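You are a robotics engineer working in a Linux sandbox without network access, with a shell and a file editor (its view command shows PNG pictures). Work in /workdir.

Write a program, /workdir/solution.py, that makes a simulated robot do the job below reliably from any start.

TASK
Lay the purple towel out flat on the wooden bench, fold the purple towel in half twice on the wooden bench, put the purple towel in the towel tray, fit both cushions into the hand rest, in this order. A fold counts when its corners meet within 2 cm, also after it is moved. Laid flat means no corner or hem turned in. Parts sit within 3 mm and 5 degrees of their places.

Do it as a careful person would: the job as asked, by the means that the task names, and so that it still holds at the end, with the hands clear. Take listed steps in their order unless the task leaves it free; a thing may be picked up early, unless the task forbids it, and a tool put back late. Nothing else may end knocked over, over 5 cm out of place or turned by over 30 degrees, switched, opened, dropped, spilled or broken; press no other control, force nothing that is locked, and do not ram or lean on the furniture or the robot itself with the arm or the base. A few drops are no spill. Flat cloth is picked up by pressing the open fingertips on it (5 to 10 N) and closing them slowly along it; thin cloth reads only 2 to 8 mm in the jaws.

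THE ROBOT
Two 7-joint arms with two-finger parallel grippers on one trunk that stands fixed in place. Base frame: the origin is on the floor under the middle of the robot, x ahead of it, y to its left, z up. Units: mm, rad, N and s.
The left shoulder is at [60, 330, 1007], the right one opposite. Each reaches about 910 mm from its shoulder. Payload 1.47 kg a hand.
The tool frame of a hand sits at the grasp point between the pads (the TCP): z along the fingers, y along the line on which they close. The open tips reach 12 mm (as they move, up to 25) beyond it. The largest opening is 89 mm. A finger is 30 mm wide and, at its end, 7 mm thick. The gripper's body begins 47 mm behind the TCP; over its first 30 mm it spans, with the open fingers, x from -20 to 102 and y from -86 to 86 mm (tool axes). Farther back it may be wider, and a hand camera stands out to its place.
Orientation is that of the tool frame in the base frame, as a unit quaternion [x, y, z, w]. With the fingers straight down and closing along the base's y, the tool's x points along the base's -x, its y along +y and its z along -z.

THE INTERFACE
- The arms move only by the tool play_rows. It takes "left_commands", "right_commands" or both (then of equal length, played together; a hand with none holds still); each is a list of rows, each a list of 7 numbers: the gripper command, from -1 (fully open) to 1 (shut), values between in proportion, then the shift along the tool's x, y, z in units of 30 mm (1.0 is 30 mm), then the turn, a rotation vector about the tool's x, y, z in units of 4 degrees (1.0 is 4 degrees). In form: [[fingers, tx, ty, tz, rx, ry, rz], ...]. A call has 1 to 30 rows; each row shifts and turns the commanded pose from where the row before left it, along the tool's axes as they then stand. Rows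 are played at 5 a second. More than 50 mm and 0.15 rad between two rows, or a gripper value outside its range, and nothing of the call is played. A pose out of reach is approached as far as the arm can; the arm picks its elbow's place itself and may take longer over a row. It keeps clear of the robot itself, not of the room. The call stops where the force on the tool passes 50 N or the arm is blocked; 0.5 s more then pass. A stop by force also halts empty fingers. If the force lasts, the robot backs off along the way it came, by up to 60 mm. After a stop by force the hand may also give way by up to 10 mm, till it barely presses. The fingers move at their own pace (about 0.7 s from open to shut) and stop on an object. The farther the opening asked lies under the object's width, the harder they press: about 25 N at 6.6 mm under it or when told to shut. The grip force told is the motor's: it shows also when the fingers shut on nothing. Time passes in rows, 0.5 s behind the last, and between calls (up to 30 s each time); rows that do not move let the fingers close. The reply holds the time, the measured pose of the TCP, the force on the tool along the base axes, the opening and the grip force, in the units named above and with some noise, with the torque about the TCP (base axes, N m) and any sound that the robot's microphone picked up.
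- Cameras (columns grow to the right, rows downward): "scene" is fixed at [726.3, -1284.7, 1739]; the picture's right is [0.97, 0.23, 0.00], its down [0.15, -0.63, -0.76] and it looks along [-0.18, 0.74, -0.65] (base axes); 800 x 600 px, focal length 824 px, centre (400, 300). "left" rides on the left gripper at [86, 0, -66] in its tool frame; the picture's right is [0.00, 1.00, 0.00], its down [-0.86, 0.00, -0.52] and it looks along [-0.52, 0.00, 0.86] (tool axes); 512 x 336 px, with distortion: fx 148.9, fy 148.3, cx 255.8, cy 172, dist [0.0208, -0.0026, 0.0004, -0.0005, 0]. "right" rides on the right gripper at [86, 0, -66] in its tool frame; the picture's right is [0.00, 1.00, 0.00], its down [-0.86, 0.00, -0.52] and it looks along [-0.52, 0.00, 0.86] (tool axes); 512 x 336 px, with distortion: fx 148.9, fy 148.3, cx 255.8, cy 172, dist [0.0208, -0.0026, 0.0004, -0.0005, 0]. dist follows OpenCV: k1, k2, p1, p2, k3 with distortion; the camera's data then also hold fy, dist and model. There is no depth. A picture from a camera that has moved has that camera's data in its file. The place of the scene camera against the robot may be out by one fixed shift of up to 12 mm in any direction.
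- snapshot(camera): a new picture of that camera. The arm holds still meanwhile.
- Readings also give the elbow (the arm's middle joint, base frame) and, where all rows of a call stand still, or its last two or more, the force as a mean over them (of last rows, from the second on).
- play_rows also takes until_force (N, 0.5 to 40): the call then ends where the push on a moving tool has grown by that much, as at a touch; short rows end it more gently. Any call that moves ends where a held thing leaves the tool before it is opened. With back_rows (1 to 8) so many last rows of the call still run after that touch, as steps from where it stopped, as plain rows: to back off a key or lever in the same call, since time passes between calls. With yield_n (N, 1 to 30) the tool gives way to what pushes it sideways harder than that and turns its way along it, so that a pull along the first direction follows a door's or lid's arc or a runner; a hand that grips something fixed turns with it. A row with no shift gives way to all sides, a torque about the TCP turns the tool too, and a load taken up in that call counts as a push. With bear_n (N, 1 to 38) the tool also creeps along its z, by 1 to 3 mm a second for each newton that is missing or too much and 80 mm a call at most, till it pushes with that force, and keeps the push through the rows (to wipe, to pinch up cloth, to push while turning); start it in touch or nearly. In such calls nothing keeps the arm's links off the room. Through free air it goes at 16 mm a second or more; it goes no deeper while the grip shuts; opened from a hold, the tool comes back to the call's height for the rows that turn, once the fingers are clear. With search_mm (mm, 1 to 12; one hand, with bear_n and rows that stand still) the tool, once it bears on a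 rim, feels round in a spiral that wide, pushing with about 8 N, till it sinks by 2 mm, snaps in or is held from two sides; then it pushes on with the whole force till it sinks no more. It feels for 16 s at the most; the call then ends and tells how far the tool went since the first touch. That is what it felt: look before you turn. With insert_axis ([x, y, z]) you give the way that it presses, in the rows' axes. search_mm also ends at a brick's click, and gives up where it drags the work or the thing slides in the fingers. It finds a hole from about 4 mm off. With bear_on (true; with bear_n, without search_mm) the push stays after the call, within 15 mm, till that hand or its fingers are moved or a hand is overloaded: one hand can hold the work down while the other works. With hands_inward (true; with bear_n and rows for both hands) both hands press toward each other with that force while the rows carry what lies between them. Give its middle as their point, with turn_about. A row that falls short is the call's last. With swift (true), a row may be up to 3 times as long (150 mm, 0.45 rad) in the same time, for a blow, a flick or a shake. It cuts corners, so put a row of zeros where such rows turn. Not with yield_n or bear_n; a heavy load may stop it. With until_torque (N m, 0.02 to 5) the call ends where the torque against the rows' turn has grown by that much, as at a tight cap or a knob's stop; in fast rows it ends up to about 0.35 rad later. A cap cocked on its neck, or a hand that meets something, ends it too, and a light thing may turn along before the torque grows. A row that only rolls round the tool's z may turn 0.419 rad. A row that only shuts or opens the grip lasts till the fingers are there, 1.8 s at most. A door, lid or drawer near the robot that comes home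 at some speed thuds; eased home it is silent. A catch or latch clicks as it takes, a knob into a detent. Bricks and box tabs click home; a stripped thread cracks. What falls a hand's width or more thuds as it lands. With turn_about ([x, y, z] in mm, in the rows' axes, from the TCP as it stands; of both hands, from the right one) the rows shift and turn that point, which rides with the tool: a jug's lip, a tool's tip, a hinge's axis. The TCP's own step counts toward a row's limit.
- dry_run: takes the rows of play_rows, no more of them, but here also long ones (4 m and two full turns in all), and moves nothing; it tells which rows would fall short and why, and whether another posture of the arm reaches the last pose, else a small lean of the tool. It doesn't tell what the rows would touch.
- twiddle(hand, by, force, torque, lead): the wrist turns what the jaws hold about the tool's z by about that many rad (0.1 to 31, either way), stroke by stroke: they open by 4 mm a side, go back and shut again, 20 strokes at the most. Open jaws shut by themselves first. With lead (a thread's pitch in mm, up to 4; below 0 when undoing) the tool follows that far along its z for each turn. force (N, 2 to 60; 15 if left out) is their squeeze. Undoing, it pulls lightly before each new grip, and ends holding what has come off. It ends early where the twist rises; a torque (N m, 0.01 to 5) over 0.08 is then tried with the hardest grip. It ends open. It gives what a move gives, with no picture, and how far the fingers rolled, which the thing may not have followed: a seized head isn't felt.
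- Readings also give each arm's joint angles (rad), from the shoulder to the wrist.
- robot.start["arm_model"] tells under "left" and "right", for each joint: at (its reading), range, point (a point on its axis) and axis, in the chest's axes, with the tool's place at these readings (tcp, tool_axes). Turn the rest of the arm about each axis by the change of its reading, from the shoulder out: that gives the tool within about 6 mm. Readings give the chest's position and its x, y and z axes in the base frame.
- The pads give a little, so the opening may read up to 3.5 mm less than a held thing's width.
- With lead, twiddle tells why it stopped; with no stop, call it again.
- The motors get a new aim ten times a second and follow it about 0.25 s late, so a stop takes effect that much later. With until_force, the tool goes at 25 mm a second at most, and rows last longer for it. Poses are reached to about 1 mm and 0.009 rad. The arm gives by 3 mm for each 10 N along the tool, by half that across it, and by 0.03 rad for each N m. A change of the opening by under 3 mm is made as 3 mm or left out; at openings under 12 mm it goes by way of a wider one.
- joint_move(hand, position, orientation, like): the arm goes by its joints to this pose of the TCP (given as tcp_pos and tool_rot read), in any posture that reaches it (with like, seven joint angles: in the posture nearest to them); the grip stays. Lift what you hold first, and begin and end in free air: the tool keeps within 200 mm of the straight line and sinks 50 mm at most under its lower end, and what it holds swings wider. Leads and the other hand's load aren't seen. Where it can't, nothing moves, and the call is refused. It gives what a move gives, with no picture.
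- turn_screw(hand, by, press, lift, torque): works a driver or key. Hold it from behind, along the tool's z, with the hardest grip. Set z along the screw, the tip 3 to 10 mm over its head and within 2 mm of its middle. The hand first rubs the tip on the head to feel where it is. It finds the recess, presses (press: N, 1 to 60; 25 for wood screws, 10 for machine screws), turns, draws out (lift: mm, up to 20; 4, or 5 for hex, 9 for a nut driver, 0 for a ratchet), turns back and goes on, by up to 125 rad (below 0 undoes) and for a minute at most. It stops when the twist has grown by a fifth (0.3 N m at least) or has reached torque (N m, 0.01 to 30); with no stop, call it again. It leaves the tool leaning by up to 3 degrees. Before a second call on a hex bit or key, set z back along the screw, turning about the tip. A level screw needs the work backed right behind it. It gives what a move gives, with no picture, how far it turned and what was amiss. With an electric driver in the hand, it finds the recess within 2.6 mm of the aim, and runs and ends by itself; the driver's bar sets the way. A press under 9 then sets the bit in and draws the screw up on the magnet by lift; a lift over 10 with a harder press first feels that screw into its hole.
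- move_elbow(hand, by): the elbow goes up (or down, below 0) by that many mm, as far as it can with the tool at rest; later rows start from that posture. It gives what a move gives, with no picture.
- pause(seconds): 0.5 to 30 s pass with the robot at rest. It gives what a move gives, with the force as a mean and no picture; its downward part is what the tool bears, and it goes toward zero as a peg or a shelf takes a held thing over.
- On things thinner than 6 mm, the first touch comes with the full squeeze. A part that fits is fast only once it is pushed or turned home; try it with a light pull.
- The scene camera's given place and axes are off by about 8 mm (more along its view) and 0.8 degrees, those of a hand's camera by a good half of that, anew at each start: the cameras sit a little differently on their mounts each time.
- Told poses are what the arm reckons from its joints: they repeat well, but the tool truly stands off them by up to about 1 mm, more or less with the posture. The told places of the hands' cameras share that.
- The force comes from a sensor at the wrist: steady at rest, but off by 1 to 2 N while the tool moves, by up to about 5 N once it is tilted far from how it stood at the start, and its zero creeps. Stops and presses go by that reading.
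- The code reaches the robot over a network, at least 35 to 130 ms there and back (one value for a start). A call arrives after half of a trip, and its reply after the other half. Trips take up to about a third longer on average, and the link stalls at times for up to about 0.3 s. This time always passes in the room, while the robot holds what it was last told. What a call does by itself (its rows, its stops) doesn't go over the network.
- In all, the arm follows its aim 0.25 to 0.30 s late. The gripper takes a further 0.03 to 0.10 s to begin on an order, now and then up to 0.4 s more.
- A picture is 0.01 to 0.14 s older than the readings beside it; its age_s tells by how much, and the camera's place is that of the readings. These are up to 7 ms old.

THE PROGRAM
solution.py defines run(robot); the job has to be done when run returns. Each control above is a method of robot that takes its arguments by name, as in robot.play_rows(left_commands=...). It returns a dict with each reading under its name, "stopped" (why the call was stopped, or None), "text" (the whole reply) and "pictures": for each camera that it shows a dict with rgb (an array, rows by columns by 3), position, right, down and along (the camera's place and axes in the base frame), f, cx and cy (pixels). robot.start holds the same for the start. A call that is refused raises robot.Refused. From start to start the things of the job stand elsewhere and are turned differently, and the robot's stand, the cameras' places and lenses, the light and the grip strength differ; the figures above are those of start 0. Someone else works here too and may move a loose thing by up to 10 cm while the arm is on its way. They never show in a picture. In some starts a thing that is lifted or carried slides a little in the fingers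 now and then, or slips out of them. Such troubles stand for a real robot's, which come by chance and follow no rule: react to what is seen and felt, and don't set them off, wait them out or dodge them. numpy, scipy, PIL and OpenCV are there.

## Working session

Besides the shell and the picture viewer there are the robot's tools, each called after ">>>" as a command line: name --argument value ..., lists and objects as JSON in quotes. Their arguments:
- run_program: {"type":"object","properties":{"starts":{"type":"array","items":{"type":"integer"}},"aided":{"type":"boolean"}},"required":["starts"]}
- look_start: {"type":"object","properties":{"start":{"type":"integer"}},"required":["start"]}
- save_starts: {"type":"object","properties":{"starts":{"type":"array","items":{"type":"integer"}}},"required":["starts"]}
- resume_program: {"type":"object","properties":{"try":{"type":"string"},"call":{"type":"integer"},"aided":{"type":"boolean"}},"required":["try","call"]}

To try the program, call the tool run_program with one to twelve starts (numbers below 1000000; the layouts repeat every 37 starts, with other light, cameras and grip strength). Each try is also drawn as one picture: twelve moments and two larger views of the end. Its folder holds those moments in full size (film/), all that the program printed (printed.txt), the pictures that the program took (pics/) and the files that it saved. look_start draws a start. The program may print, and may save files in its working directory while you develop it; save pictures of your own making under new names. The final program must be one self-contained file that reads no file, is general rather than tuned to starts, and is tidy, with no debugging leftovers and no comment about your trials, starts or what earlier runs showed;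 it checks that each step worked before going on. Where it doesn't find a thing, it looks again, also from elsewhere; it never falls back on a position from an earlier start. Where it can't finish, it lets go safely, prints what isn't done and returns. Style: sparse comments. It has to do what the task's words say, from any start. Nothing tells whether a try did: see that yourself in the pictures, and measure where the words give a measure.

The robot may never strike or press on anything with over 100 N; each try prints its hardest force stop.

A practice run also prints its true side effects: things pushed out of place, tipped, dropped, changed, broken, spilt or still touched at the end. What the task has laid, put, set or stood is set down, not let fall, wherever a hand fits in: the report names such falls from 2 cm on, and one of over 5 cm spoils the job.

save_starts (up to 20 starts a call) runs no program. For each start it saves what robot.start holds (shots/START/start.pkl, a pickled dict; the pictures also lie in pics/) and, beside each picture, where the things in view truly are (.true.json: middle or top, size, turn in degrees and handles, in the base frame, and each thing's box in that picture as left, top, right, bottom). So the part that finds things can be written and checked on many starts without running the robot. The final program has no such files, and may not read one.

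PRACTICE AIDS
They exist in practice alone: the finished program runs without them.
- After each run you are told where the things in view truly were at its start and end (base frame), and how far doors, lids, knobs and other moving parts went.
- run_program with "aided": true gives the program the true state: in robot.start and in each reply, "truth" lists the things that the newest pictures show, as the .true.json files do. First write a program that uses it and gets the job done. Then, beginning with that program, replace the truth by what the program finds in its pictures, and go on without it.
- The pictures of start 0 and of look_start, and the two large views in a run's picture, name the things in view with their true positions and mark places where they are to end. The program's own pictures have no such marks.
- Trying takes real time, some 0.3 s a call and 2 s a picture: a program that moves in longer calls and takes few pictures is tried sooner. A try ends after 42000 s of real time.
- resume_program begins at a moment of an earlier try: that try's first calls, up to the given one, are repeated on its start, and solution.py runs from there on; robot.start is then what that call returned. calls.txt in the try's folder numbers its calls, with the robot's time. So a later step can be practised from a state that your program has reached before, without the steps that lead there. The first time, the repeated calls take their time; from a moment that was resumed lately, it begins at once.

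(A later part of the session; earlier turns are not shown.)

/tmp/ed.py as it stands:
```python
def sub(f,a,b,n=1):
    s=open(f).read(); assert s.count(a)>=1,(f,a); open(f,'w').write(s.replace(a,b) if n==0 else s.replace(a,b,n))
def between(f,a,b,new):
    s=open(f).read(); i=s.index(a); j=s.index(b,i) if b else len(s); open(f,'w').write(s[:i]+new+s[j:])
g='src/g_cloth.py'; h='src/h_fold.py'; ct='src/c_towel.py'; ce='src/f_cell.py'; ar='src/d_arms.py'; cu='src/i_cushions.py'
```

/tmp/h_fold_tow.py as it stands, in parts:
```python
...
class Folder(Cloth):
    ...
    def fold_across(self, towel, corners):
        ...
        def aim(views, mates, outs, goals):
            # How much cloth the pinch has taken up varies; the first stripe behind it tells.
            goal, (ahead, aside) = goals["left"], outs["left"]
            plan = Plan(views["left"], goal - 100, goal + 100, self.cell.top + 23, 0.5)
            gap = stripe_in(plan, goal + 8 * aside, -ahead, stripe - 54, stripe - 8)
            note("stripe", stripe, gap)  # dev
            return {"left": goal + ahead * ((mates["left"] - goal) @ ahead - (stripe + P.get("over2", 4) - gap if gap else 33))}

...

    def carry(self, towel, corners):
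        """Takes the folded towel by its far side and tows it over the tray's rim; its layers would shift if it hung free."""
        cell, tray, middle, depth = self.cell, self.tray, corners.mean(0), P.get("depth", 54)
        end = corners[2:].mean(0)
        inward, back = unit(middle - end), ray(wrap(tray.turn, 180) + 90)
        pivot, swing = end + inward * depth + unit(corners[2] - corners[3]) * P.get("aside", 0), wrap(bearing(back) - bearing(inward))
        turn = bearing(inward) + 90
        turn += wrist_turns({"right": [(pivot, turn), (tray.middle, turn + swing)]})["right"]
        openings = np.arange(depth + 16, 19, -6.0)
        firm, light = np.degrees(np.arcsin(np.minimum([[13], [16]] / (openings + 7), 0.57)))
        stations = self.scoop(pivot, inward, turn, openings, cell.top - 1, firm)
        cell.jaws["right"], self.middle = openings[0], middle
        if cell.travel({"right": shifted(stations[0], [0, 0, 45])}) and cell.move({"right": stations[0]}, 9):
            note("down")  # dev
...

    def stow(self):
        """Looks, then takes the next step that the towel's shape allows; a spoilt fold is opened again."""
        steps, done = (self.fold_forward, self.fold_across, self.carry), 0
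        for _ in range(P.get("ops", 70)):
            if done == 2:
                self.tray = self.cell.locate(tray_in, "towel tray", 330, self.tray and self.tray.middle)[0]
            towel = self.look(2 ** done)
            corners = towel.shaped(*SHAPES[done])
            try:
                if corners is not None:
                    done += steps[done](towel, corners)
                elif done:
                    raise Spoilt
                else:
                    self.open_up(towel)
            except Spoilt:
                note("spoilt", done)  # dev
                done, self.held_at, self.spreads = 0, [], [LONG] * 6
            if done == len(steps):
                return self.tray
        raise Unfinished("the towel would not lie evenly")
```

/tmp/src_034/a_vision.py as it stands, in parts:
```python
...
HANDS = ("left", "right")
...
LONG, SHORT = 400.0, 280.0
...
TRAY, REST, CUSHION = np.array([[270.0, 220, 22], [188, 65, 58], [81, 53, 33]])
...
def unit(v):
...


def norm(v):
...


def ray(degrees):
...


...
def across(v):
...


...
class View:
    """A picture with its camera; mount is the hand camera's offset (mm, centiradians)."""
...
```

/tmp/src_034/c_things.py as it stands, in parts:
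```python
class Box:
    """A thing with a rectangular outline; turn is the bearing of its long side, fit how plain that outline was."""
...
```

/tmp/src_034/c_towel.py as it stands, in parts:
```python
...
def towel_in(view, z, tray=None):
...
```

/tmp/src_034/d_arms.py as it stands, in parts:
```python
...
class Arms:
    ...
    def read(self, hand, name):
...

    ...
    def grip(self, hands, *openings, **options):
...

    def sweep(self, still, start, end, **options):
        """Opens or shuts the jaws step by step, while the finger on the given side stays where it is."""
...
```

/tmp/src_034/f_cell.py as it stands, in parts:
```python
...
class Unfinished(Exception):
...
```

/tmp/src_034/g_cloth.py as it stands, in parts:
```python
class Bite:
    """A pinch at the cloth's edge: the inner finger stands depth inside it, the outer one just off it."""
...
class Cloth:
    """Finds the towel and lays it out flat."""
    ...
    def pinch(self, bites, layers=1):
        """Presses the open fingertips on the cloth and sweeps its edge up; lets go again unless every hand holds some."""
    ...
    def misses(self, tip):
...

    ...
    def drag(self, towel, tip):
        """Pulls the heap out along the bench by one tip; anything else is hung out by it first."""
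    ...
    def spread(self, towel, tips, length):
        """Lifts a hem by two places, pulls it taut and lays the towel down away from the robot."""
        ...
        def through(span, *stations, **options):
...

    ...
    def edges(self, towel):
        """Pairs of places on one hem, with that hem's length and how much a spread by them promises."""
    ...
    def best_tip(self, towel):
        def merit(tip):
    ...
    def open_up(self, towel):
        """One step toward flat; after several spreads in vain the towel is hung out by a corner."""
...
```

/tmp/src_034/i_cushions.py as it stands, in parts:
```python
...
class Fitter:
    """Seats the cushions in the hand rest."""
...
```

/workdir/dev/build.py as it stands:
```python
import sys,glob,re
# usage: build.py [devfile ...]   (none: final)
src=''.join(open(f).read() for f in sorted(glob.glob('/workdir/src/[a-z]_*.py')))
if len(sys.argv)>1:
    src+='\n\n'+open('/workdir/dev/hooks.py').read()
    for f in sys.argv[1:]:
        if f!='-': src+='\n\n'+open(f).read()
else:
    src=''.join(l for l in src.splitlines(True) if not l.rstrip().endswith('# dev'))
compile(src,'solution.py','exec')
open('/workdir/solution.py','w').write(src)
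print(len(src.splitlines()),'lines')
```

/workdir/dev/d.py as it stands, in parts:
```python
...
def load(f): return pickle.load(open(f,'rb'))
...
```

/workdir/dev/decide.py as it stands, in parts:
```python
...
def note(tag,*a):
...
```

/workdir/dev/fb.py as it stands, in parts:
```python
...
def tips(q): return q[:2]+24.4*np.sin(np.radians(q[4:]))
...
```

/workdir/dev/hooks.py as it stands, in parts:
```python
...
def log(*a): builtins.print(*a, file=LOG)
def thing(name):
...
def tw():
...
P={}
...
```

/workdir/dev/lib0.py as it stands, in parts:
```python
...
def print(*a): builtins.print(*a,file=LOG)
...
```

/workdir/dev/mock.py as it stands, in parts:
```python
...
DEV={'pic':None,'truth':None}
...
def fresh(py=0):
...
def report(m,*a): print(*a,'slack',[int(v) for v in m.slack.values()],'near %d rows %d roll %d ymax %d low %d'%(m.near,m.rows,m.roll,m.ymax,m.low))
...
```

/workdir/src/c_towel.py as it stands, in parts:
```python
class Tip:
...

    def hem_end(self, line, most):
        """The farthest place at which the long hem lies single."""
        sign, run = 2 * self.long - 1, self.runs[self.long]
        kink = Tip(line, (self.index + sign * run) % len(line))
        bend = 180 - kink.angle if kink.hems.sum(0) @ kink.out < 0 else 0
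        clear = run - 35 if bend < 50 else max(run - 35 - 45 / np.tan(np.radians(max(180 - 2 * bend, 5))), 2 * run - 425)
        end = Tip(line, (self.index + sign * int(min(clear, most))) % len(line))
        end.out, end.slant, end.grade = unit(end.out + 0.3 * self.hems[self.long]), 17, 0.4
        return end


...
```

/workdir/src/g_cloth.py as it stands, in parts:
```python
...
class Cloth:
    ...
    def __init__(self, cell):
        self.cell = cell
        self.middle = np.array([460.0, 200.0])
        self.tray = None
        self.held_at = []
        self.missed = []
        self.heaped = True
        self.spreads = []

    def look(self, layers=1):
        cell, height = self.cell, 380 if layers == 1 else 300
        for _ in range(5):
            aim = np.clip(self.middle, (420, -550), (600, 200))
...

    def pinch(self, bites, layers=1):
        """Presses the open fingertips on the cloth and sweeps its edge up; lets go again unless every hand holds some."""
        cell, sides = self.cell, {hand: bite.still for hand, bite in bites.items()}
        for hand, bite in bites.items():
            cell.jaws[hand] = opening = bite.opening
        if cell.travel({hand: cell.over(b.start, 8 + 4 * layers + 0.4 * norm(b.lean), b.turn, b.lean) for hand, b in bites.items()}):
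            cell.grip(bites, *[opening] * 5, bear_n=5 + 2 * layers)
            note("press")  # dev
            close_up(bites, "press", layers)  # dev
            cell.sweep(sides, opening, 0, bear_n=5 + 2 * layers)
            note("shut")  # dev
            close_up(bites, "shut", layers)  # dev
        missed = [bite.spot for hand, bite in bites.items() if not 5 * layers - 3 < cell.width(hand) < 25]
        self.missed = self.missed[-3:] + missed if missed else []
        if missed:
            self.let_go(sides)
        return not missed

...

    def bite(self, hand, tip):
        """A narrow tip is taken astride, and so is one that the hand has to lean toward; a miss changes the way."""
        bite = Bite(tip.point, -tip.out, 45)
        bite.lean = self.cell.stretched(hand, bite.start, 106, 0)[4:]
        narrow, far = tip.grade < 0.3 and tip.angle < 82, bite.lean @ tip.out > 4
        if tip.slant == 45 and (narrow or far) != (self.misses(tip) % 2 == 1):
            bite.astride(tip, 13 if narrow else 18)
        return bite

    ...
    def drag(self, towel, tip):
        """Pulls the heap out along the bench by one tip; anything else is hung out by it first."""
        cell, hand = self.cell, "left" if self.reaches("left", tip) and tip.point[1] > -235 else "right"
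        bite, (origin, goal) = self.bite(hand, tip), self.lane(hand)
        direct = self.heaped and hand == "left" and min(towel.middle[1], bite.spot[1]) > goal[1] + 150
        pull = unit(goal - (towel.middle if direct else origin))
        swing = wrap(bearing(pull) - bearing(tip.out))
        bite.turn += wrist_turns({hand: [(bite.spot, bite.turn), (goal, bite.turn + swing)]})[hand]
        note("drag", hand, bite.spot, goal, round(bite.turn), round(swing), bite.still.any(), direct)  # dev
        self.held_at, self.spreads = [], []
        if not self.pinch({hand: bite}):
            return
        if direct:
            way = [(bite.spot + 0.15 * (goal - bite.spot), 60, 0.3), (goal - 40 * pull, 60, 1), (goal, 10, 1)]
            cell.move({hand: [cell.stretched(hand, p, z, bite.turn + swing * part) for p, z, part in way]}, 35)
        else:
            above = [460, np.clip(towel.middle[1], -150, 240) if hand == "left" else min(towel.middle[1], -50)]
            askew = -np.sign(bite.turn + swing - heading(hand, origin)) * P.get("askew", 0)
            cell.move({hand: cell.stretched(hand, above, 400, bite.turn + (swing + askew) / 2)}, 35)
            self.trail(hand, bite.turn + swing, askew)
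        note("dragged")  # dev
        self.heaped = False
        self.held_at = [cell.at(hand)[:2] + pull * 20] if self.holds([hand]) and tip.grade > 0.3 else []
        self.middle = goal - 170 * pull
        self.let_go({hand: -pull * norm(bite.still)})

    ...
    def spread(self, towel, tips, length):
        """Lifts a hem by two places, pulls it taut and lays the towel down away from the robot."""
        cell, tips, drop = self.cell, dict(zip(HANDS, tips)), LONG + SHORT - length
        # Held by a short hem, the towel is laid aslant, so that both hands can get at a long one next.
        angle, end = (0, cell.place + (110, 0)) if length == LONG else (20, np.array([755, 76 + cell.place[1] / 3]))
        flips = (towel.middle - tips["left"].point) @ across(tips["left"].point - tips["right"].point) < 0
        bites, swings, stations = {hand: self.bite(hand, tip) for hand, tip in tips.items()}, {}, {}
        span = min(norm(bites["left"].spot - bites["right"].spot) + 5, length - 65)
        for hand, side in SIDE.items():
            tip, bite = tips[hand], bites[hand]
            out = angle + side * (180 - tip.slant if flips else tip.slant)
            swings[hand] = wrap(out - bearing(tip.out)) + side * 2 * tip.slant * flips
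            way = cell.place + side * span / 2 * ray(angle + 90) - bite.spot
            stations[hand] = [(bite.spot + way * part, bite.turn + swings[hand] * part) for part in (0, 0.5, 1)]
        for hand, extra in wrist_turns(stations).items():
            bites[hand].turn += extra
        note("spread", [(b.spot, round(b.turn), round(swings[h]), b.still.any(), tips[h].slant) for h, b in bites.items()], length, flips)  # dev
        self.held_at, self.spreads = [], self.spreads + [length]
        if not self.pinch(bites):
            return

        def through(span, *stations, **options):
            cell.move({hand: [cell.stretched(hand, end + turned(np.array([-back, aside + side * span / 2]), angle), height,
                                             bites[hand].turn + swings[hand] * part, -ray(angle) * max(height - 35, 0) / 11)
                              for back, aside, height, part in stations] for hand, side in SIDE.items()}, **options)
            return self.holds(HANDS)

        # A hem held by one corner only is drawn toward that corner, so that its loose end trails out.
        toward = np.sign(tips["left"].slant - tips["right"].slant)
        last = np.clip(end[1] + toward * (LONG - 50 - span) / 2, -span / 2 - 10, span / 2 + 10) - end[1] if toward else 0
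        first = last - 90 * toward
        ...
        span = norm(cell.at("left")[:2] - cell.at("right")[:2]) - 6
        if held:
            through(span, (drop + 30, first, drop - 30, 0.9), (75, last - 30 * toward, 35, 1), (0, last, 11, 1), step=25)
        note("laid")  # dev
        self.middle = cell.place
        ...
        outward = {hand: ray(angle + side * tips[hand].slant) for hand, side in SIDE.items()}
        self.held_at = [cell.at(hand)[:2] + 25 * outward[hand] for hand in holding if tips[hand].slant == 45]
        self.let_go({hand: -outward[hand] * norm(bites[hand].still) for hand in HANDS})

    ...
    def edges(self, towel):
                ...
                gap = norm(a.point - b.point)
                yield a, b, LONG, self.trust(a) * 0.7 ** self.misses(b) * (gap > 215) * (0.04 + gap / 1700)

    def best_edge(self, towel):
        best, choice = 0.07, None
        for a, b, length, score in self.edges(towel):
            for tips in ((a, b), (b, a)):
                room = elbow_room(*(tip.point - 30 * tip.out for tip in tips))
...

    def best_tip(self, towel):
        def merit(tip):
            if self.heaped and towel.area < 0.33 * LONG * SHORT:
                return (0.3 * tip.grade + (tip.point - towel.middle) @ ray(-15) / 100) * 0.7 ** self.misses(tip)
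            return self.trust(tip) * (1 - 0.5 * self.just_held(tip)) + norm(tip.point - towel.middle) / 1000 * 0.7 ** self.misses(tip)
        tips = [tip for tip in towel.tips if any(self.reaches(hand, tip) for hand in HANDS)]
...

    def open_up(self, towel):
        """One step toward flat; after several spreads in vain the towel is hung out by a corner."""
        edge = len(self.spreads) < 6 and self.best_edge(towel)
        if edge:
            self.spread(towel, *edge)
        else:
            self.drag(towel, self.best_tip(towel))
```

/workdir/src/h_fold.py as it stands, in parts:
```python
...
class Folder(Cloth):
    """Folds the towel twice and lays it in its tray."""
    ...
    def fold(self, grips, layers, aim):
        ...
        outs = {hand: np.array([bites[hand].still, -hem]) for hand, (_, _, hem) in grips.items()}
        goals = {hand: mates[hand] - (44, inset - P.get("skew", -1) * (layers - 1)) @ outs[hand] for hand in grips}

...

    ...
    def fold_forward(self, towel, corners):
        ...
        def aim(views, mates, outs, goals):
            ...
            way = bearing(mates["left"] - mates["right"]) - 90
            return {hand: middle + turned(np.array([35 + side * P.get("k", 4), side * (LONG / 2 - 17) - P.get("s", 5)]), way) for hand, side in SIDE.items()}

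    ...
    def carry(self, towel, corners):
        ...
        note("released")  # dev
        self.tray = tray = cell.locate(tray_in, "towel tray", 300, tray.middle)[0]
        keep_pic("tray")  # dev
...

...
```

```bash
cd /workdir && cp -r src /tmp/src_037 && head -30 src/a_vision.py && python3 - <<'E'
exec(open('/tmp/ed.py').read())
# ---- tow carry
tow=open('/tmp/h_fold_tow.py').read()
new=tow[tow.index('    def carry('):tow.index('    def stow(')]
new=new.replace('P.get("depth", 54)','P.get("depth", 66)').replace('P.get("aside", 0)','P.get("aside", 30)')
between(h,'    def carry(','    def stow(',new)
sub(h,'P.get("k", 4)','P.get("k", 6)'); sub(h,'P.get("s", 5)','P.get("s", 7.5)'); sub(h,'P.get("over2", 4)','P.get("over2", 5)'); sub(h,'P.get("skew", -1)','P.get("skew", -3)')
sub(h,'''                done, self.held_at, self.spreads = 0, [], [LONG] * 6
''','''                done, self.loose = 0, ray(135 if self.in_tray(self.middle) else -135)
''')
# ---- light pinch, loose corner
sub(g,'''        self.spreads = []

    def look''','''        self.spreads = []
        self.loose = None
        self.layered = False

    def look''')
sub(g,'''    def pinch(self, bites, layers=1):
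        """Presses the open fingertips on the cloth and sweeps its edge up; lets go again unless every hand holds some."""
        cell, sides = self.cell, {hand: bite.still for hand, bite in bites.items()}
''','''    def pinch(self, bites, layers=1):
        """Presses the open fingertips on the cloth and sweeps its edge up; lets go again unless every hand holds some."""
        cell, sides = self.cell, {hand: bite.still for hand, bite in bites.items()}
        force, rows = (P.get("light", 2), 10) if self.layered and not self.missed else (5 + 2 * layers, 5)
        note("force", force)  # dev
''')
sub(g,'''            cell.grip(bites, *[opening] * 5, bear_n=5 + 2 * layers)''','''            cell.grip(bites, *[opening] * rows, bear_n=force)''')
sub(g,'''            cell.sweep(sides, opening, 0, bear_n=5 + 2 * layers)''','''            cell.sweep(sides, opening, 0, bear_n=force)''')
sub(g,'''    def bite(self, hand, tip):
        """A narrow tip is taken astride, and so is one that the hand has to lean toward; a miss changes the way."""
        bite = Bite(tip.point, -tip.out, 45)
''','''    def in_tray(self, point):
        return self.tray is not None and self.tray.gap(point) < 25

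    def bite(self, hand, tip):
        """A narrow tip is taken astride, and so is one that the hand has to lean toward; a miss changes the way."""
        if self.in_tray(tip.point):
            return Bite(tip.point - 36 * tip.out, -tip.out, 45)
        bite = Bite(tip.point, -tip.out, 45)
''')
sub(g,'if tip.slant == 45 and (narrow','if tip.slant >= 45 and (narrow')
sub(g,'''        self.held_at, self.spreads = [], []
        if not self.pinch({hand: bite}):
            return
''','''        self.held_at = []
        if not self.pinch({hand: bite}):
            return
        self.spreads, self.loose = [], None
''')
sub(g,'''        cell, tips, drop = self.cell, dict(zip(HANDS, tips)), LONG + SHORT - length
        # Held by a short hem, the towel is laid aslant, so that both hands can get at a long one next.
        angle, end = (0, cell.place + (110, 0)) if length == LONG else (20, np.array([755, 76 + cell.place[1] / 3]))
        flips = (towel.middle - tips["left"].point) @ across(tips["left"].point - tips["right"].point) < 0
''','''        cell, tips, drop = self.cell, dict(zip(HANDS, tips)), LONG * SHORT / length
        # Unless held by a long hem, the towel is laid aslant, so that both hands can get at one next.
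        angle, end = (0, cell.place + (110, 0)) if length == LONG else (20, np.array([535, cell.place[1] / 3 - 4]) + drop * np.array([0.55, 0.2]))
        flips = length != DIAGONAL and (towel.middle - tips["left"].point) @ across(tips["left"].point - tips["right"].point) < 0
''')
sub(g,'''        if held:
            through(span, (drop + 30, first, drop - 30, 0.9), (75, last - 30 * toward, 35, 1), (0, last, 11, 1), step=25)
''','''        # If it has to be done again and again, the lower hem is brushed over the bench, so that it can't tuck under.
        landing = [(drop + 80, first, drop - 20, 0.9), (drop - 40, first, drop - 75, 0.9)] if length == LONG and len(self.spreads) > 2 else [(drop + 30, first, drop - 30, 0.9)]
        if held:
            through(span, *landing, (75, last - 30 * toward, 35, 1), (0, last, 11, 1), step=25)
''')
sub(g,'if tips[hand].slant == 45]','if tips[hand].slant >= 45]')
sub(g,'(gap > 215) * (0.04 + gap / 1700)','(gap > 215) * (0.04 + gap / 1700) * 0.7 ** max(len(self.spreads) - 1, 0)')
sub(g,'''    def best_edge(self, towel):
        best, choice = 0.07, None
        for a, b, length, score in self.edges(towel):
''','''    def diagonals(self, towel):
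        """The two ends of a towel that was hung out by a corner."""
        for a, b in combinations(towel.tips, 2):
            gap = norm(a.point - b.point)
            if gap > 400 and not self.spreads and not self.misses(a) + self.misses(b) > 1:
                yield a.end(b), b.end(a), DIAGONAL, gap / 1000

    def best_edge(self, pairs):
        best, choice = 0.07, None
        for a, b, length, score in pairs:
''')
sub(g,'''        def merit(tip):
            if self.heaped''','''        def merit(tip):
            if self.loose is not None:
                return (1 + (tip.point - towel.middle) @ self.loose / 200) * 0.8 ** self.misses(tip)
            if self.heaped''')
between(g,'    def open_up(',None,'''    def open_up(self, towel):
        """One step toward flat; a spoilt fold, or a towel spread several times in vain, is hung out by a corner."""
        self.layered = (self.layered or self.loose is not None) and towel.area < 0.58 * LONG * SHORT
        edge = self.loose is None and len(self.spreads) < 6 and (self.best_edge(self.edges(towel)) or self.best_edge(self.diagonals(towel)))
        if edge:
            self.spread(towel, *edge)
        else:
            self.drag(towel, self.best_tip(towel))
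''')
sub(ct,'''    def hem_end(''','''    def end(self, other):
        """This tip as one end of a diagonal."""
        end = copy(self)
        end.out, end.slant = unit(self.out + unit(self.point - other.point)), 90
        return end

    def hem_end(''')
E
grep -n "product\|^LONG\|SHORT =" src/a_vision.py; cat dev/e16.py /tmp/m2.py; cat dev/mock.py
```

```text
"""Flatten a towel, fold it twice, put it in its tray, then seat two cushions in a hand rest."""
from itertools import product

import cv2
import numpy as np
from scipy import ndimage
from scipy.optimize import least_squares
from scipy.spatial.transform import Rotation

HANDS = ("left", "right")
SHOULDER = {"left": np.array([60.0, 330, 1007]), "right": np.array([60.0, -330, 1007])}
SIDE = {"left": 1, "right": -1}
OPEN = 89.0
LONG, SHORT = 400.0, 280.0
# From a short hem to its first stripe, at the plain end and at the end with the white band.
FIRST_STRIPE = (90, 99)
TRAY, REST, CUSHION = np.array([[270.0, 220, 22], [188, 65, 58], [81, 53, 33]])
POCKET, POCKET_STEP, PAD_LEVEL = np.array([85.5, 56.5]), 46.0, 25.0
LENS = np.array([86.4, 0.0, -67.0])
LENS_AXES = np.array([[0, 1, 0], [-0.8558, 0, -0.5173], [-0.5173, 0, 0.8558]]).T
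# Outline of one open finger in the tool frame: two ends, outward side, number of probes.
FINGER_EDGES = [
    ((15.07, -46.5, 11.5), (15.07, -50.0, 11.5), (0, 0, 1), 3),
    ((11.0, -44.53, 11.63), (-11.0, -44.53, 11.63), (0, 1, 0), 8),
    ((-14.21, -44.48, 8.0), (-14.21, -44.48, -20.0), (0, 1, 0), 8),
    ((16.03, -51.33, 10.0), (16.03, -51.33, -1.0), (0, -1, 0), 6),
    ((8.27, -58.14, -6.0), (8.27, -58.14, -17.0), (0, -1, 0), 6),
    ((8.53, -63.31, -32.98), (8.62, -71.05, -40.89), (0, -1, 1), 8),
]
OUTLINE_BIAS = np.array([0, -0.2, 2.2, 0.6, -0.1, 0])
2:from itertools import product
14:LONG, SHORT = 400.0, 280.0
_carry = Folder.carry
def trial(self, towel, corners):
    DEV['carry'] = 1; DEV['order'] = None; DEV['nc'] = DEV.get('nc', 0) + 1
    P['depth'] = DEPTHS[(ORDER.index(START) + DEV['nc']) % len(DEPTHS)]
    log('V', P['depth'], P['aside'], P['over'], P['high'])
    try:
        done = _carry(self, towel, corners)
        note('last')
    finally:
        DEV['carry'] = 0
    if done and P['again'] and self.cell.state['time_s'] < LIMIT - 100:
        log('AGAIN'); raise Spoilt
    return done
Folder.carry = trial
_look = Cloth.look
def timed(self, *a):
    if self.cell.state['time_s'] > LIMIT and not DEV.get('carry'): raise Unfinished('time')
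    return _look(self, *a)
Cloth.look = timed
_fit = Fitter.fit
def fit(self):
    P['things'] = 1; _fit(self); log('FITTED')
Fitter.fit = fit
_run = run
def run(robot):
    n = ORDER.index(START)
    P.update(aside=30, over=10, high=55, skew=6, strict=1e9, again=n % 3 != 0, askew=(0, 90)[n // 2 % 2])
    log('place', P)
    try:
        _run(robot)
    except Exception:
        log(traceback.format_exc())
    note('end')
ORDER = [0, 3, 6, 10, 15, 17, 26, 27, 28, 31, 32, 33]; LIMIT = 400; DEPTHS = (62, 71)
__name__='x'
exec(open('/workdir/dev/mock.py').read())
DEV['calls']=0; DEV['nc']=0; log=print; START=37
def run(r): pass
exec(open('/workdir/dev/e22.py').read())
class T:
    def quad(s): return np.array([[440,60],[432,-140],[572,-146],[580,54.]]),0
for V in VAR:
    m,c=fresh(50); k=Folder(c); m.held=15; cycle(k,T(),V); report(m,V['name'])
exec(open('/workdir/dev/d.py').read())
np.set_printoptions(precision=0, suppress=True, linewidth=200, legacy='1.25')
DEV={'pic':None,'truth':None}
def keep(*a): pass
close_up=snap=shot=note_towel=keep_pic=keep
class Mock:
    class Refused(Exception): pass
    def __init__(s):
        s.start=load('/workdir/shots/0/start.pkl'); s.st=dict(s.start); s.held=4.0; s.reset(); s.turn={h:0. for h in HANDS}; s.slip=None
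    def reset(s): s.slack={h:1e9 for h in HANDS}; s.near=1e9; s.rows=0; s.roll=0; s.ymax=0; s.low=1e9
    def snapshot(s,camera): return {'pictures':{camera:s.start['pictures'][camera]}}
    def joint_move(s,**k): return s.st
    move_elbow=joint_move
    def play_rows(s,**k):
        s.st=dict(s.st,stopped=None); n=max(len(k.get(h+'_commands',[])) for h in HANDS); assert 1<=n<=30
        for i in range(n):
            s.rows+=1; W={}
            for h in HANDS:
                R=Rotation.from_quat(s.st[h+'_tool_rot']); p=np.array(s.st[h+'_tcp_pos'])
                if h+'_commands' in k:
                    r=np.array(k[h+'_commands'][i]); assert norm(r[1:4])*30<=50 and np.radians(norm(r[4:])*4)<=0.15,r
                    p=p+R.apply(r[1:4]*30); R=R*Rotation.from_rotvec(r[4:]*4,degrees=True)
                    s.st[h+'_tcp_pos']=p; s.st[h+'_tool_rot']=R.as_quat()
                    s.st[h+'_gripper_width']=max((1-r[0])/2*89,0 if s.slip==h and p[2]>900 else s.held)
                M=R.as_matrix(); s.turn[h]+=wrap(bearing(M[:2,0])-s.turn[h]); roll=s.turn[h]-heading(h,p)
                s.st[h+'_joint angles']=[0,0,0,0,0,0,np.radians(roll)*SIDE[h]]; s.roll=max(s.roll,abs(roll))
                s.slack[h]=min(s.slack[h],slack(h,s.cell.at(h))); slack(h,s.cell.at(h))<5 and print(h,s.cell.at(h)); W[h]=np.array([p,p-100*M[:,2],p-247*M[:,2],p+M@LENS])
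                s.low=min(s.low,min((p+M@[a*15,b*(s.st[h+'_gripper_width']/2+7),tip_length(s.st[h+'_gripper_width'])])[2] for a in (-1,1) for b in (-1,1)))
            s.near=min(s.near,norm(W['left'][:,None]-W['right']).min()); s.ymax=max(s.ymax,W['left'][2,1])
        return s.st
def fresh(py=0):
    m=Mock(); c=Cell(m); m.cell=c; c.top=740.; c.place[1]=py; c.swivel=lambda h:0
    for h in HANDS: m.turn[h]=c.at(h)[3]
    c.look('left',(480,50),380); m.reset(); return m,c
def report(m,*a): print(*a,'slack',[int(v) for v in m.slack.values()],'near %d rows %d roll %d ymax %d low %d'%(m.near,m.rows,m.roll,m.ymax,m.low))
if __name__=='__main__':
  for f in sys.argv[1:]:
    p,t,mm=load(f); tw=towel_in(View(p,mm),745)
    for py,slip in ((0,None),(110,None),(0,'left'),(0,'right')):
        m,c=fresh(py); k=Folder(c); k.heaped=f.endswith('01.pkl'); m.slip=slip
        k.open_up(tw); report(m,f[5:],py,slip,k.spreads)
  for py in (0,110):
    m,c=fresh(py); k=Folder(c); C=np.array([[425,200],[425,-200],[705,-200],[705,200.]])+(0,py)
    k.fold_forward(C); report(m,'fold1'); m.reset(); C[2:,0]=565; k.fold_across(C); report(m,'fold2'); C[[0,3],1]=py
    for mid in ((378,-354),(506,-558),(378,-558),(506,-354)):
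        m.reset(); m.held=15; k.carry(C,Box(mid,8,TRAY[:2],22)); report(m,'carry',mid)
```

```bash
cd /workdir && python3 - <<'E'
exec(open('/tmp/ed.py').read())
a='src/a_vision.py'
sub(a,'from itertools import product','from copy import copy\nfrom itertools import combinations, product')
sub(a,'LONG, SHORT = 400.0, 280.0','LONG, SHORT, DIAGONAL = 400.0, 280.0, 488.0')
sub(g,'def pinch(self, bites, layers=1):','def pinch(self, bites, layers=1, light=False):')
sub(g,'''lets go again unless every hand holds some."""''','''lets go again unless every hand holds some.

        A light pinch tends to take only the top one of several layers.
        """''')
sub(g,'if self.layered and not self.missed else','if light and not self.missed else')
sub(g,'self.pinch({hand: bite})','self.pinch({hand: bite}, light=self.layered)')
sub(g,'''        if not self.pinch(bites):
            return

''','''        if not self.pinch(bites, light=self.layered):
            return

''')
E
cat > /tmp/m3.py <<'E'
__name__='x'
exec(open('/workdir/dev/mock.py').read())
import glob
DEV['calls']=0
_n=[]
def note(tag,*a):
    if tag in('drag','spread'): _n.append((tag,a[-2:] if tag=='spread' else a[0]))
for f in sys.argv[1:]:
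    p,t,mm=load(f); tw=towel_in(View(p,mm),745)
    for py in (35,110):
        m,c=fresh(py); k=Folder(c); k.heaped=False; _n.clear()
        k.open_up(tw); report(m,f[5:],'%.2f'%(tw.area/112000),py,_n)
E
grep -c . /dev/null; grep -l spoilt runs/036*/log.txt; for s in 40 54 63; do grep -E 'look v|spoilt|\* drag|\* spread' runs/036_start$s/log.txt | cut -c1-100 | awk '/spoilt/{p=1} p' | head -30; done
```

```text
0
runs/036_start54/log.txt
runs/036_start63/log.txt
runs/036_start71/log.txt
* spoilt 2
[126] look v08 area 0.24 [([297, -571], 0.05), ([478, -575], 0.3), ([505, -434], 0.45), ([309, -428]
* drag right [ 471.8 -461.1] [480.  70.] -51 46 True False
[139] look v09 area 0.29 [([412, -71], 0.25), ([477, -77], 0.0), ([618, 23], 0.06), ([523, 130], 0.1
* drag left [435.2 -35. ] [ 470. -165.] -31 33 True False
[150] look v10 area 0.49 [([354, -105], 0.0), ([374, -160], 0.22), ([484, -194], 0.22), ([589, 153],
* spread [(array([466.5, 179.9]), -136, 91, True, 45), (array([ 410.7, -137. ]), 122, -77, True, 45)
[165] look v11 area 1.01 [([422, -162], 0.87), ([702, -162], 0.88), ([708, 234], 0.88), ([433, 243],
[189] look v12 area 0.50 [([432, -171], 0.18), ([571, -166], 0.48), ([573, 241], 0.3), ([438, 233], 
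[213] look v13 area 0.26 [([420, -175], 0.0), ([427, -187], 0.01), ([558, -178], 0.08), ([561, 17], 
[231] look v14 area 0.23 [([269, -606], 0.4), ([459, -595], 0.73), ([466, -454], 0.67), ([264, -470]
* spoilt 2
[236] look v15 area 0.25 [([261, -609], 0.32), ([456, -598], 0.45), ([464, -453], 0.52), ([255, -469
* drag right [ 434.3 -483.9] [480.  70.] -45 40 True False
[249] look v16 area 0.27 [([478, -87], 0.33), ([628, 72], 0.38), ([504, 151], 0.06), ([462, 105], 0.
* drag left [429.   22.2] [ 470. -165.] -96 97 True False
[262] look v17 area 0.45 [([472, -196], 0.49), ([526, -149], 0.06), ([532, -51], 0.0), ([453, 285], 
* drag left [ 475.3 -153.7] [ 470. -165.] -4 6 True False
[273] look v18 area 0.52 [([469, -198], 0.75), ([572, -103], 0.54), ([423, 267], 0.03), ([379, 256],
* drag left [530.1 -96.9] [ 470. -165.] 81 -79 True False
[285] look v19 area 0.35 [([430, -62], 0.0), ([422, -120], 0.0), ([471, -198], 0.06), ([570, -16], 0
* drag left [ 480.7 -156.3] [ 470. -165.] -13 14 True False
[296] look v20 area 0.39 [([483, -198], 0.33), ([546, -10], 0.0), ([549, 163], 0.04), ([526, 188], 0
* drag left [ 471.7 -157.2] [ 470. -165.] 16 -14 True False
[308] look v21 area 0.41 [([482, -202], 0.05), ([507, 198], 0.0), ([484, 198], 0.0), ([404, 106], 0.
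* drag left [444.5  90. ] [ 470. -165.] -113 114 True False
[318] look v22 area 0.25 [([420, -131], 0.0), ([474, -151], 0.23), ([578, 27], 0.0), ([358, 6], 0.04
* drag left [ 460.7 -111.1] [ 470. -165.] 19 -18 True False
[329] look v23 area 0.44 [([472, -210], 0.64), ([551, 145], 0.0), ([547, 199], 0.15), ([424, 190], 0
* spread [(array([445.8, 153.2]), -151, 106, True, 45), (array([ 469.8, -167.9]), 4, -139, True, 45)
* spoilt 2
[136] look v09 area 0.23 [([360, -600], 0.38), ([512, -564], 0.06), ([531, -414], 0.35), ([328, -464
* drag right [ 379.2 -561.6] [480.  70.] -26 -159 True False
[149] look v10 area 0.30 [([441, -226], 0.91), ([539, -128], 0.02), ([471, 104], 0.0), ([447, 126], 
* drag left [ 443.5 -183.7] [ 470. -165.] -3 4 True False
[160] look v11 area 0.71 [([356, -95], 0.01), ([470, -194], 0.82), ([608, -8], 0.0), ([548, 235], 0.
* drag left [ 468.3 -151.1] [ 470. -165.] 3 -2 True False
[171] look v12 area 0.53 [([349, -76], 0.05), ([473, -198], 0.7), ([585, 95], 0.01), ([499, 237], 0.
* spread [(array([511.3,  15.1]), 87, 20, True, 17), (array([ 465.7, -156. ]), 10, 35, True, 45)] 40
[188] look v13 area 0.88 [([431, -126], 0.0), ([466, -172], 0.06), ([709, -172], 0.71), ([716, 104],
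* drag left [464.3 191.9] [ 470. -165.] -135 136 True False
[199] look v14 area 0.43 [([382, -103], 0.09), ([471, -197], 0.32), ([521, -160], 0.0), ([537, -12],
* drag left [ 477.6 -155. ] [ 470. -165.] -8 9 True False
[210] look v15 area 0.46 [([397, -74], 0.0), ([420, -157], 0.05), ([471, -194], 0.22), ([604, 13], 0
* drag left [563.7  27.9] [ 470. -165.] 70 -69 True False
[222] look v16 area 0.51 [([478, -221], 0.11), ([630, 29], 0.11), ([535, 75], 0.0), ([447, 103], 0.0
* spread [(array([589.8,  15.3]), 109, 46, True, 45), (array([ 475.6, -178.5]), 4, 61, True, 45)] 28
[240] look v17 area 0.75 [([534, -143], 0.96), ([768, -62], 0.04), ([740, 231], 0.13), ([443, 120], 
* spread [(array([480.6,  99.5]), -119, 94, True, 45), (array([ 552.2, -104.4]), -25, -90, True, 45)
[253] look v18 area 0.94 [([475, -199], 0.86), ([768, -69], 0.04), ([733, 212], 0.96), ([360, 61], 0
* spread [(array([713.9, 174.5]), -27, 162, True, 45), (array([400.1,  43.9]), 66, -21, True, 45)] 4
[269] look v19 area 0.88 [([457, -172], 0.77), ([700, -163], 0.95), ([700, 238], 0.87), ([462, 236],
* spread [(array([673.8, 204.7]), -39, -6, True, 45), (array([ 668.2, -135.6]), 49, -4, True, 45)] 4
[284] look v20 area 0.88 [([458, -180], 0.72), ([703, -165], 0.96), ([698, 235], 0.86), ([451, 234],
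* spread [(array([668.8, 203.8]), -43, -2, True, 45), (array([ 671. , -137.9]), 49, -4, True, 45)] 4
[298] look v21 area 0.93 [([453, -176], 0.09), ([707, -165], 0.89), ([701, 233], 0.37), ([443, 235],
* spread [(array([670.5, 203.5]), -45, 0, True, 45), (array([ 674.6, -137. ]), 49, -4, True, 45)] 40
[312] look v22 area 0.94 [([456, -184], 0.05), ([712, -169], 0.95), ([699, 232], 0.15), ([441, 228],
* drag left [469.5 196. ] [ 470. -165.] -139 140 True False
```

```bash
cd /workdir && cat dev/d.py | head -20; python3 /tmp/m3.py runs/036_start54/v1[789].pkl runs/036_start54/v2[01].pkl runs/036_start63/v1[145].pkl runs/036_start63/v20.pkl 2>&1 | cut -c1-200
```

```text
import sys,glob,pickle,os,json
sys.path.insert(0,'/workdir/dev')
for f in sorted(glob.glob('/workdir/src/[a-y]_*.py')): exec(compile(open(f).read(),f,'exec'))
P={}
def note(*a): pass
from PIL import Image
from mont import mont
np.set_printoptions(precision=2, suppress=True, linewidth=200)
def load(f): return pickle.load(open(f,'rb'))
def rect(v,c,half,z,res=0.5,yaw=0):
    hx,hy=(half,half) if np.isscalar(half) else half
    a,b=np.meshgrid(np.arange(-hx,hx,res),np.arange(hy,-hy,-res))
    Q=raised(np.array(c[:2])+a[...,None]*ray(yaw)+b[...,None]*ray(yaw+90),z)
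    uv=v.project(Q).astype(np.float32)
    return np.clip(cv2.remap(v.rgb,uv[...,0],uv[...,1],cv2.INTER_CUBIC),0,255).astype(np.uint8)
def thing(t,n): return [o for o in t if o['name']==n]
def draw(t,truth=None,size=None,extra=()):
    pl=t.plan; im=np.clip(pl.rgb,0,255).astype(np.uint8)
    k=1.0
    im=np.ascontiguousarray(im[::-1,::-1]); H,W=im.shape[:2]
036_start54/v17.pkl 0.45 35 [('spread', (488.0, False))] slack [176, 17] near 381 rows 60 roll 45 ymax 285 low 750
036_start54/v17.pkl 0.45 110 [('spread', (488.0, False))] slack [179, 11] near 381 rows 60 roll 41 ymax 310 low 750
036_start54/v18.pkl 0.52 35 [('spread', (488.0, False))] slack [176, 17] near 367 rows 61 roll 46 ymax 285 low 750
036_start54/v18.pkl 0.52 110 [('spread', (488.0, False))] slack [179, 11] near 367 rows 61 roll 42 ymax 310 low 750
036_start54/v19.pkl 0.35 35 [('drag', 'left')] slack [29, 128] near 313 rows 80 roll 88 ymax 240 low 749
036_start54/v19.pkl 0.35 110 [('drag', 'left')] slack [29, 128] near 388 rows 78 roll 88 ymax 240 low 749
036_start54/v20.pkl 0.39 35 [('drag', 'left')] slack [25, 128] near 313 rows 68 roll 66 ymax 240 low 749
036_start54/v20.pkl 0.39 110 [('drag', 'left')] slack [25, 128] near 319 rows 66 roll 66 ymax 240 low 749
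036_start54/v21.pkl 0.41 35 [('drag', 'left')] slack [24, 128] near 313 rows 78 roll 80 ymax 240 low 749
036_start54/v21.pkl 0.41 110 [('drag', 'left')] slack [24, 128] near 388 rows 76 roll 80 ymax 240 low 749
036_start63/v11.pkl 0.71 35 [('spread', (488.0, False))] slack [176, 17] near 369 rows 62 roll 51 ymax 285 low 750
036_start63/v11.pkl 0.71 110 [('spread', (488.0, False))] slack [179, 11] near 369 rows 62 roll 48 ymax 310 low 750
036_start63/v14.pkl 0.43 35 [('spread', (488.0, False))] slack [176, 17] near 375 rows 61 roll 46 ymax 285 low 750
036_start63/v14.pkl 0.43 110 [('spread', (488.0, False))] slack [179, 11] near 375 rows 61 roll 42 ymax 310 low 750
036_start63/v15.pkl 0.46 35 [('spread', (488.0, False))] slack [176, 17] near 366 rows 62 roll 50 ymax 285 low 750
036_start63/v15.pkl 0.46 110 [('spread', (488.0, False))] slack [179, 11] near 366 rows 62 roll 46 ymax 310 low 750
036_start63/v20.pkl 0.88 35 [('spread', (400.0, False))] slack [59, 40] near 212 rows 66 roll 36 ymax 230 low 750
036_start63/v20.pkl 0.88 110 [('spread', (400.0, False))] slack [59, 28] near 212 rows 66 roll 42 ymax 305 low 750
```

```bash
cd /workdir && cat > dev/e24.py <<'E'
_carry = Folder.carry
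def trial(self, towel, corners):
    DEV['carry'] = 1; log('V', P.get('depth'), P.get('aside'))
    try:
        done = _carry(self, towel, corners)
    finally:
        DEV['carry'] = 0
    if done and self.cell.state['time_s'] < LIMIT - 170:
        log('AGAIN'); raise Spoilt
    return done
Folder.carry = trial
_look = Cloth.look
def timed(self, *a):
    if self.cell.state['time_s'] > LIMIT and not DEV.get('carry'): raise Unfinished('time')
    return _look(self, *a)
Cloth.look = timed
def fit(self): log('STOWED')
Fitter.fit = fit
_run = run
def run(robot):
    log('place', P)
    try:
        _run(robot)
    except Exception:
        log(traceback.format_exc())
    note('end')
LIMIT = 540
E
python3 dev/build.py dev/e24.py; cat > /tmp/m4.py <<'E'
__name__='x'
exec(open('/workdir/dev/mock.py').read())
DEV['calls']=0
p,t,mm=load('/workdir/runs/036_start54/v08.pkl'); 
tr=thing(t,'towel tray')[0]; tray=Box(tr['centre'][:2],tr['yaw']+90,TRAY[:2],22)
tw=towel_in(View(p,mm),745,tray)
def note(tag,*a):
    if a: print(tag,*a)
m,c=fresh(50); k=Folder(c); k.heaped=False; k.tray=tray; k.middle=tw.middle; print(k.in_tray(k.middle)); k.loose=ray(135); k.open_up(tw); report(m,'out',[tp.point for tp in tw.tips],k.loose,k.layered)
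class T:
    pass
class Stop(Exception): pass
def stop(*a): raise Stop
for mid in ((378,-354),(506,-558),(378,-558),(506,-354)):
    m,c=fresh(50); k=Folder(c); k.tray=Box(mid,8,TRAY[:2],22); m.held=15; c.locate=stop
    try: k.carry(None,np.array([[440,60],[432,-140],[572,-146],[580,54.]]))
    except Stop: report(m,'carry',mid)
E
python3 /tmp/m4.py
```

```text
1562 lines
raise right 0 -0.68
raise left 0 -0.37
True
drag right [ 377. -470.] [480.  70.] 58 -63 True False
force 2
raise left 0 -0.37
raise left 0 -0.31
out [array([ 298., -572.]), array([ 479., -575.]), array([ 505., -434.]), array([ 309., -428.])] None True slack [117, 90] near 209 rows 73 roll 82 ymax 205 low 749
raise right 0 -0.68
raise left 0 -0.37
raise left 0 -0.37
raise left 0 -0.31
carry (378, -354) slack [117, 66] near 363 rows 105 roll 60 ymax 205 low 739
raise right 0 -0.68
raise left 0 -0.37
raise left 0 -0.37
raise left 0 -0.31
carry (506, -558) slack [117, 66] near 363 rows 107 roll 60 ymax 205 low 739
raise right 0 -0.68
raise left 0 -0.37
raise left 0 -0.37
raise left 0 -0.31
carry (378, -558) slack [117, 66] near 363 rows 111 roll 60 ymax 205 low 739
raise right 0 -0.68
raise left 0 -0.37
raise left 0 -0.37
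raise left 0 -0.31
carry (506, -354) slack [117, 66] near 363 rows 99 roll 60 ymax 205 low 739
```

```bash
cd /workdir && python3 - <<'E'
exec(open('/tmp/ed.py').read())
sub(g,'return Bite(tip.point - 36 * tip.out, -tip.out, 45)','return Bite(tip.point - 87 * tip.out, tip.out, 45)')
E
python3 /tmp/m4.py | grep -E 'drag|out'; python3 dev/build.py dev/e24.py
```

```text
drag right [ 347. -452.] [480.  70.] 58 -63 True False
out [array([ 298., -572.]), array([ 479., -575.]), array([ 505., -434.]), array([ 309., -428.])] None True slack [117, 90] near 209 rows 73 roll 81 ymax 205 low 749
1562 lines
```

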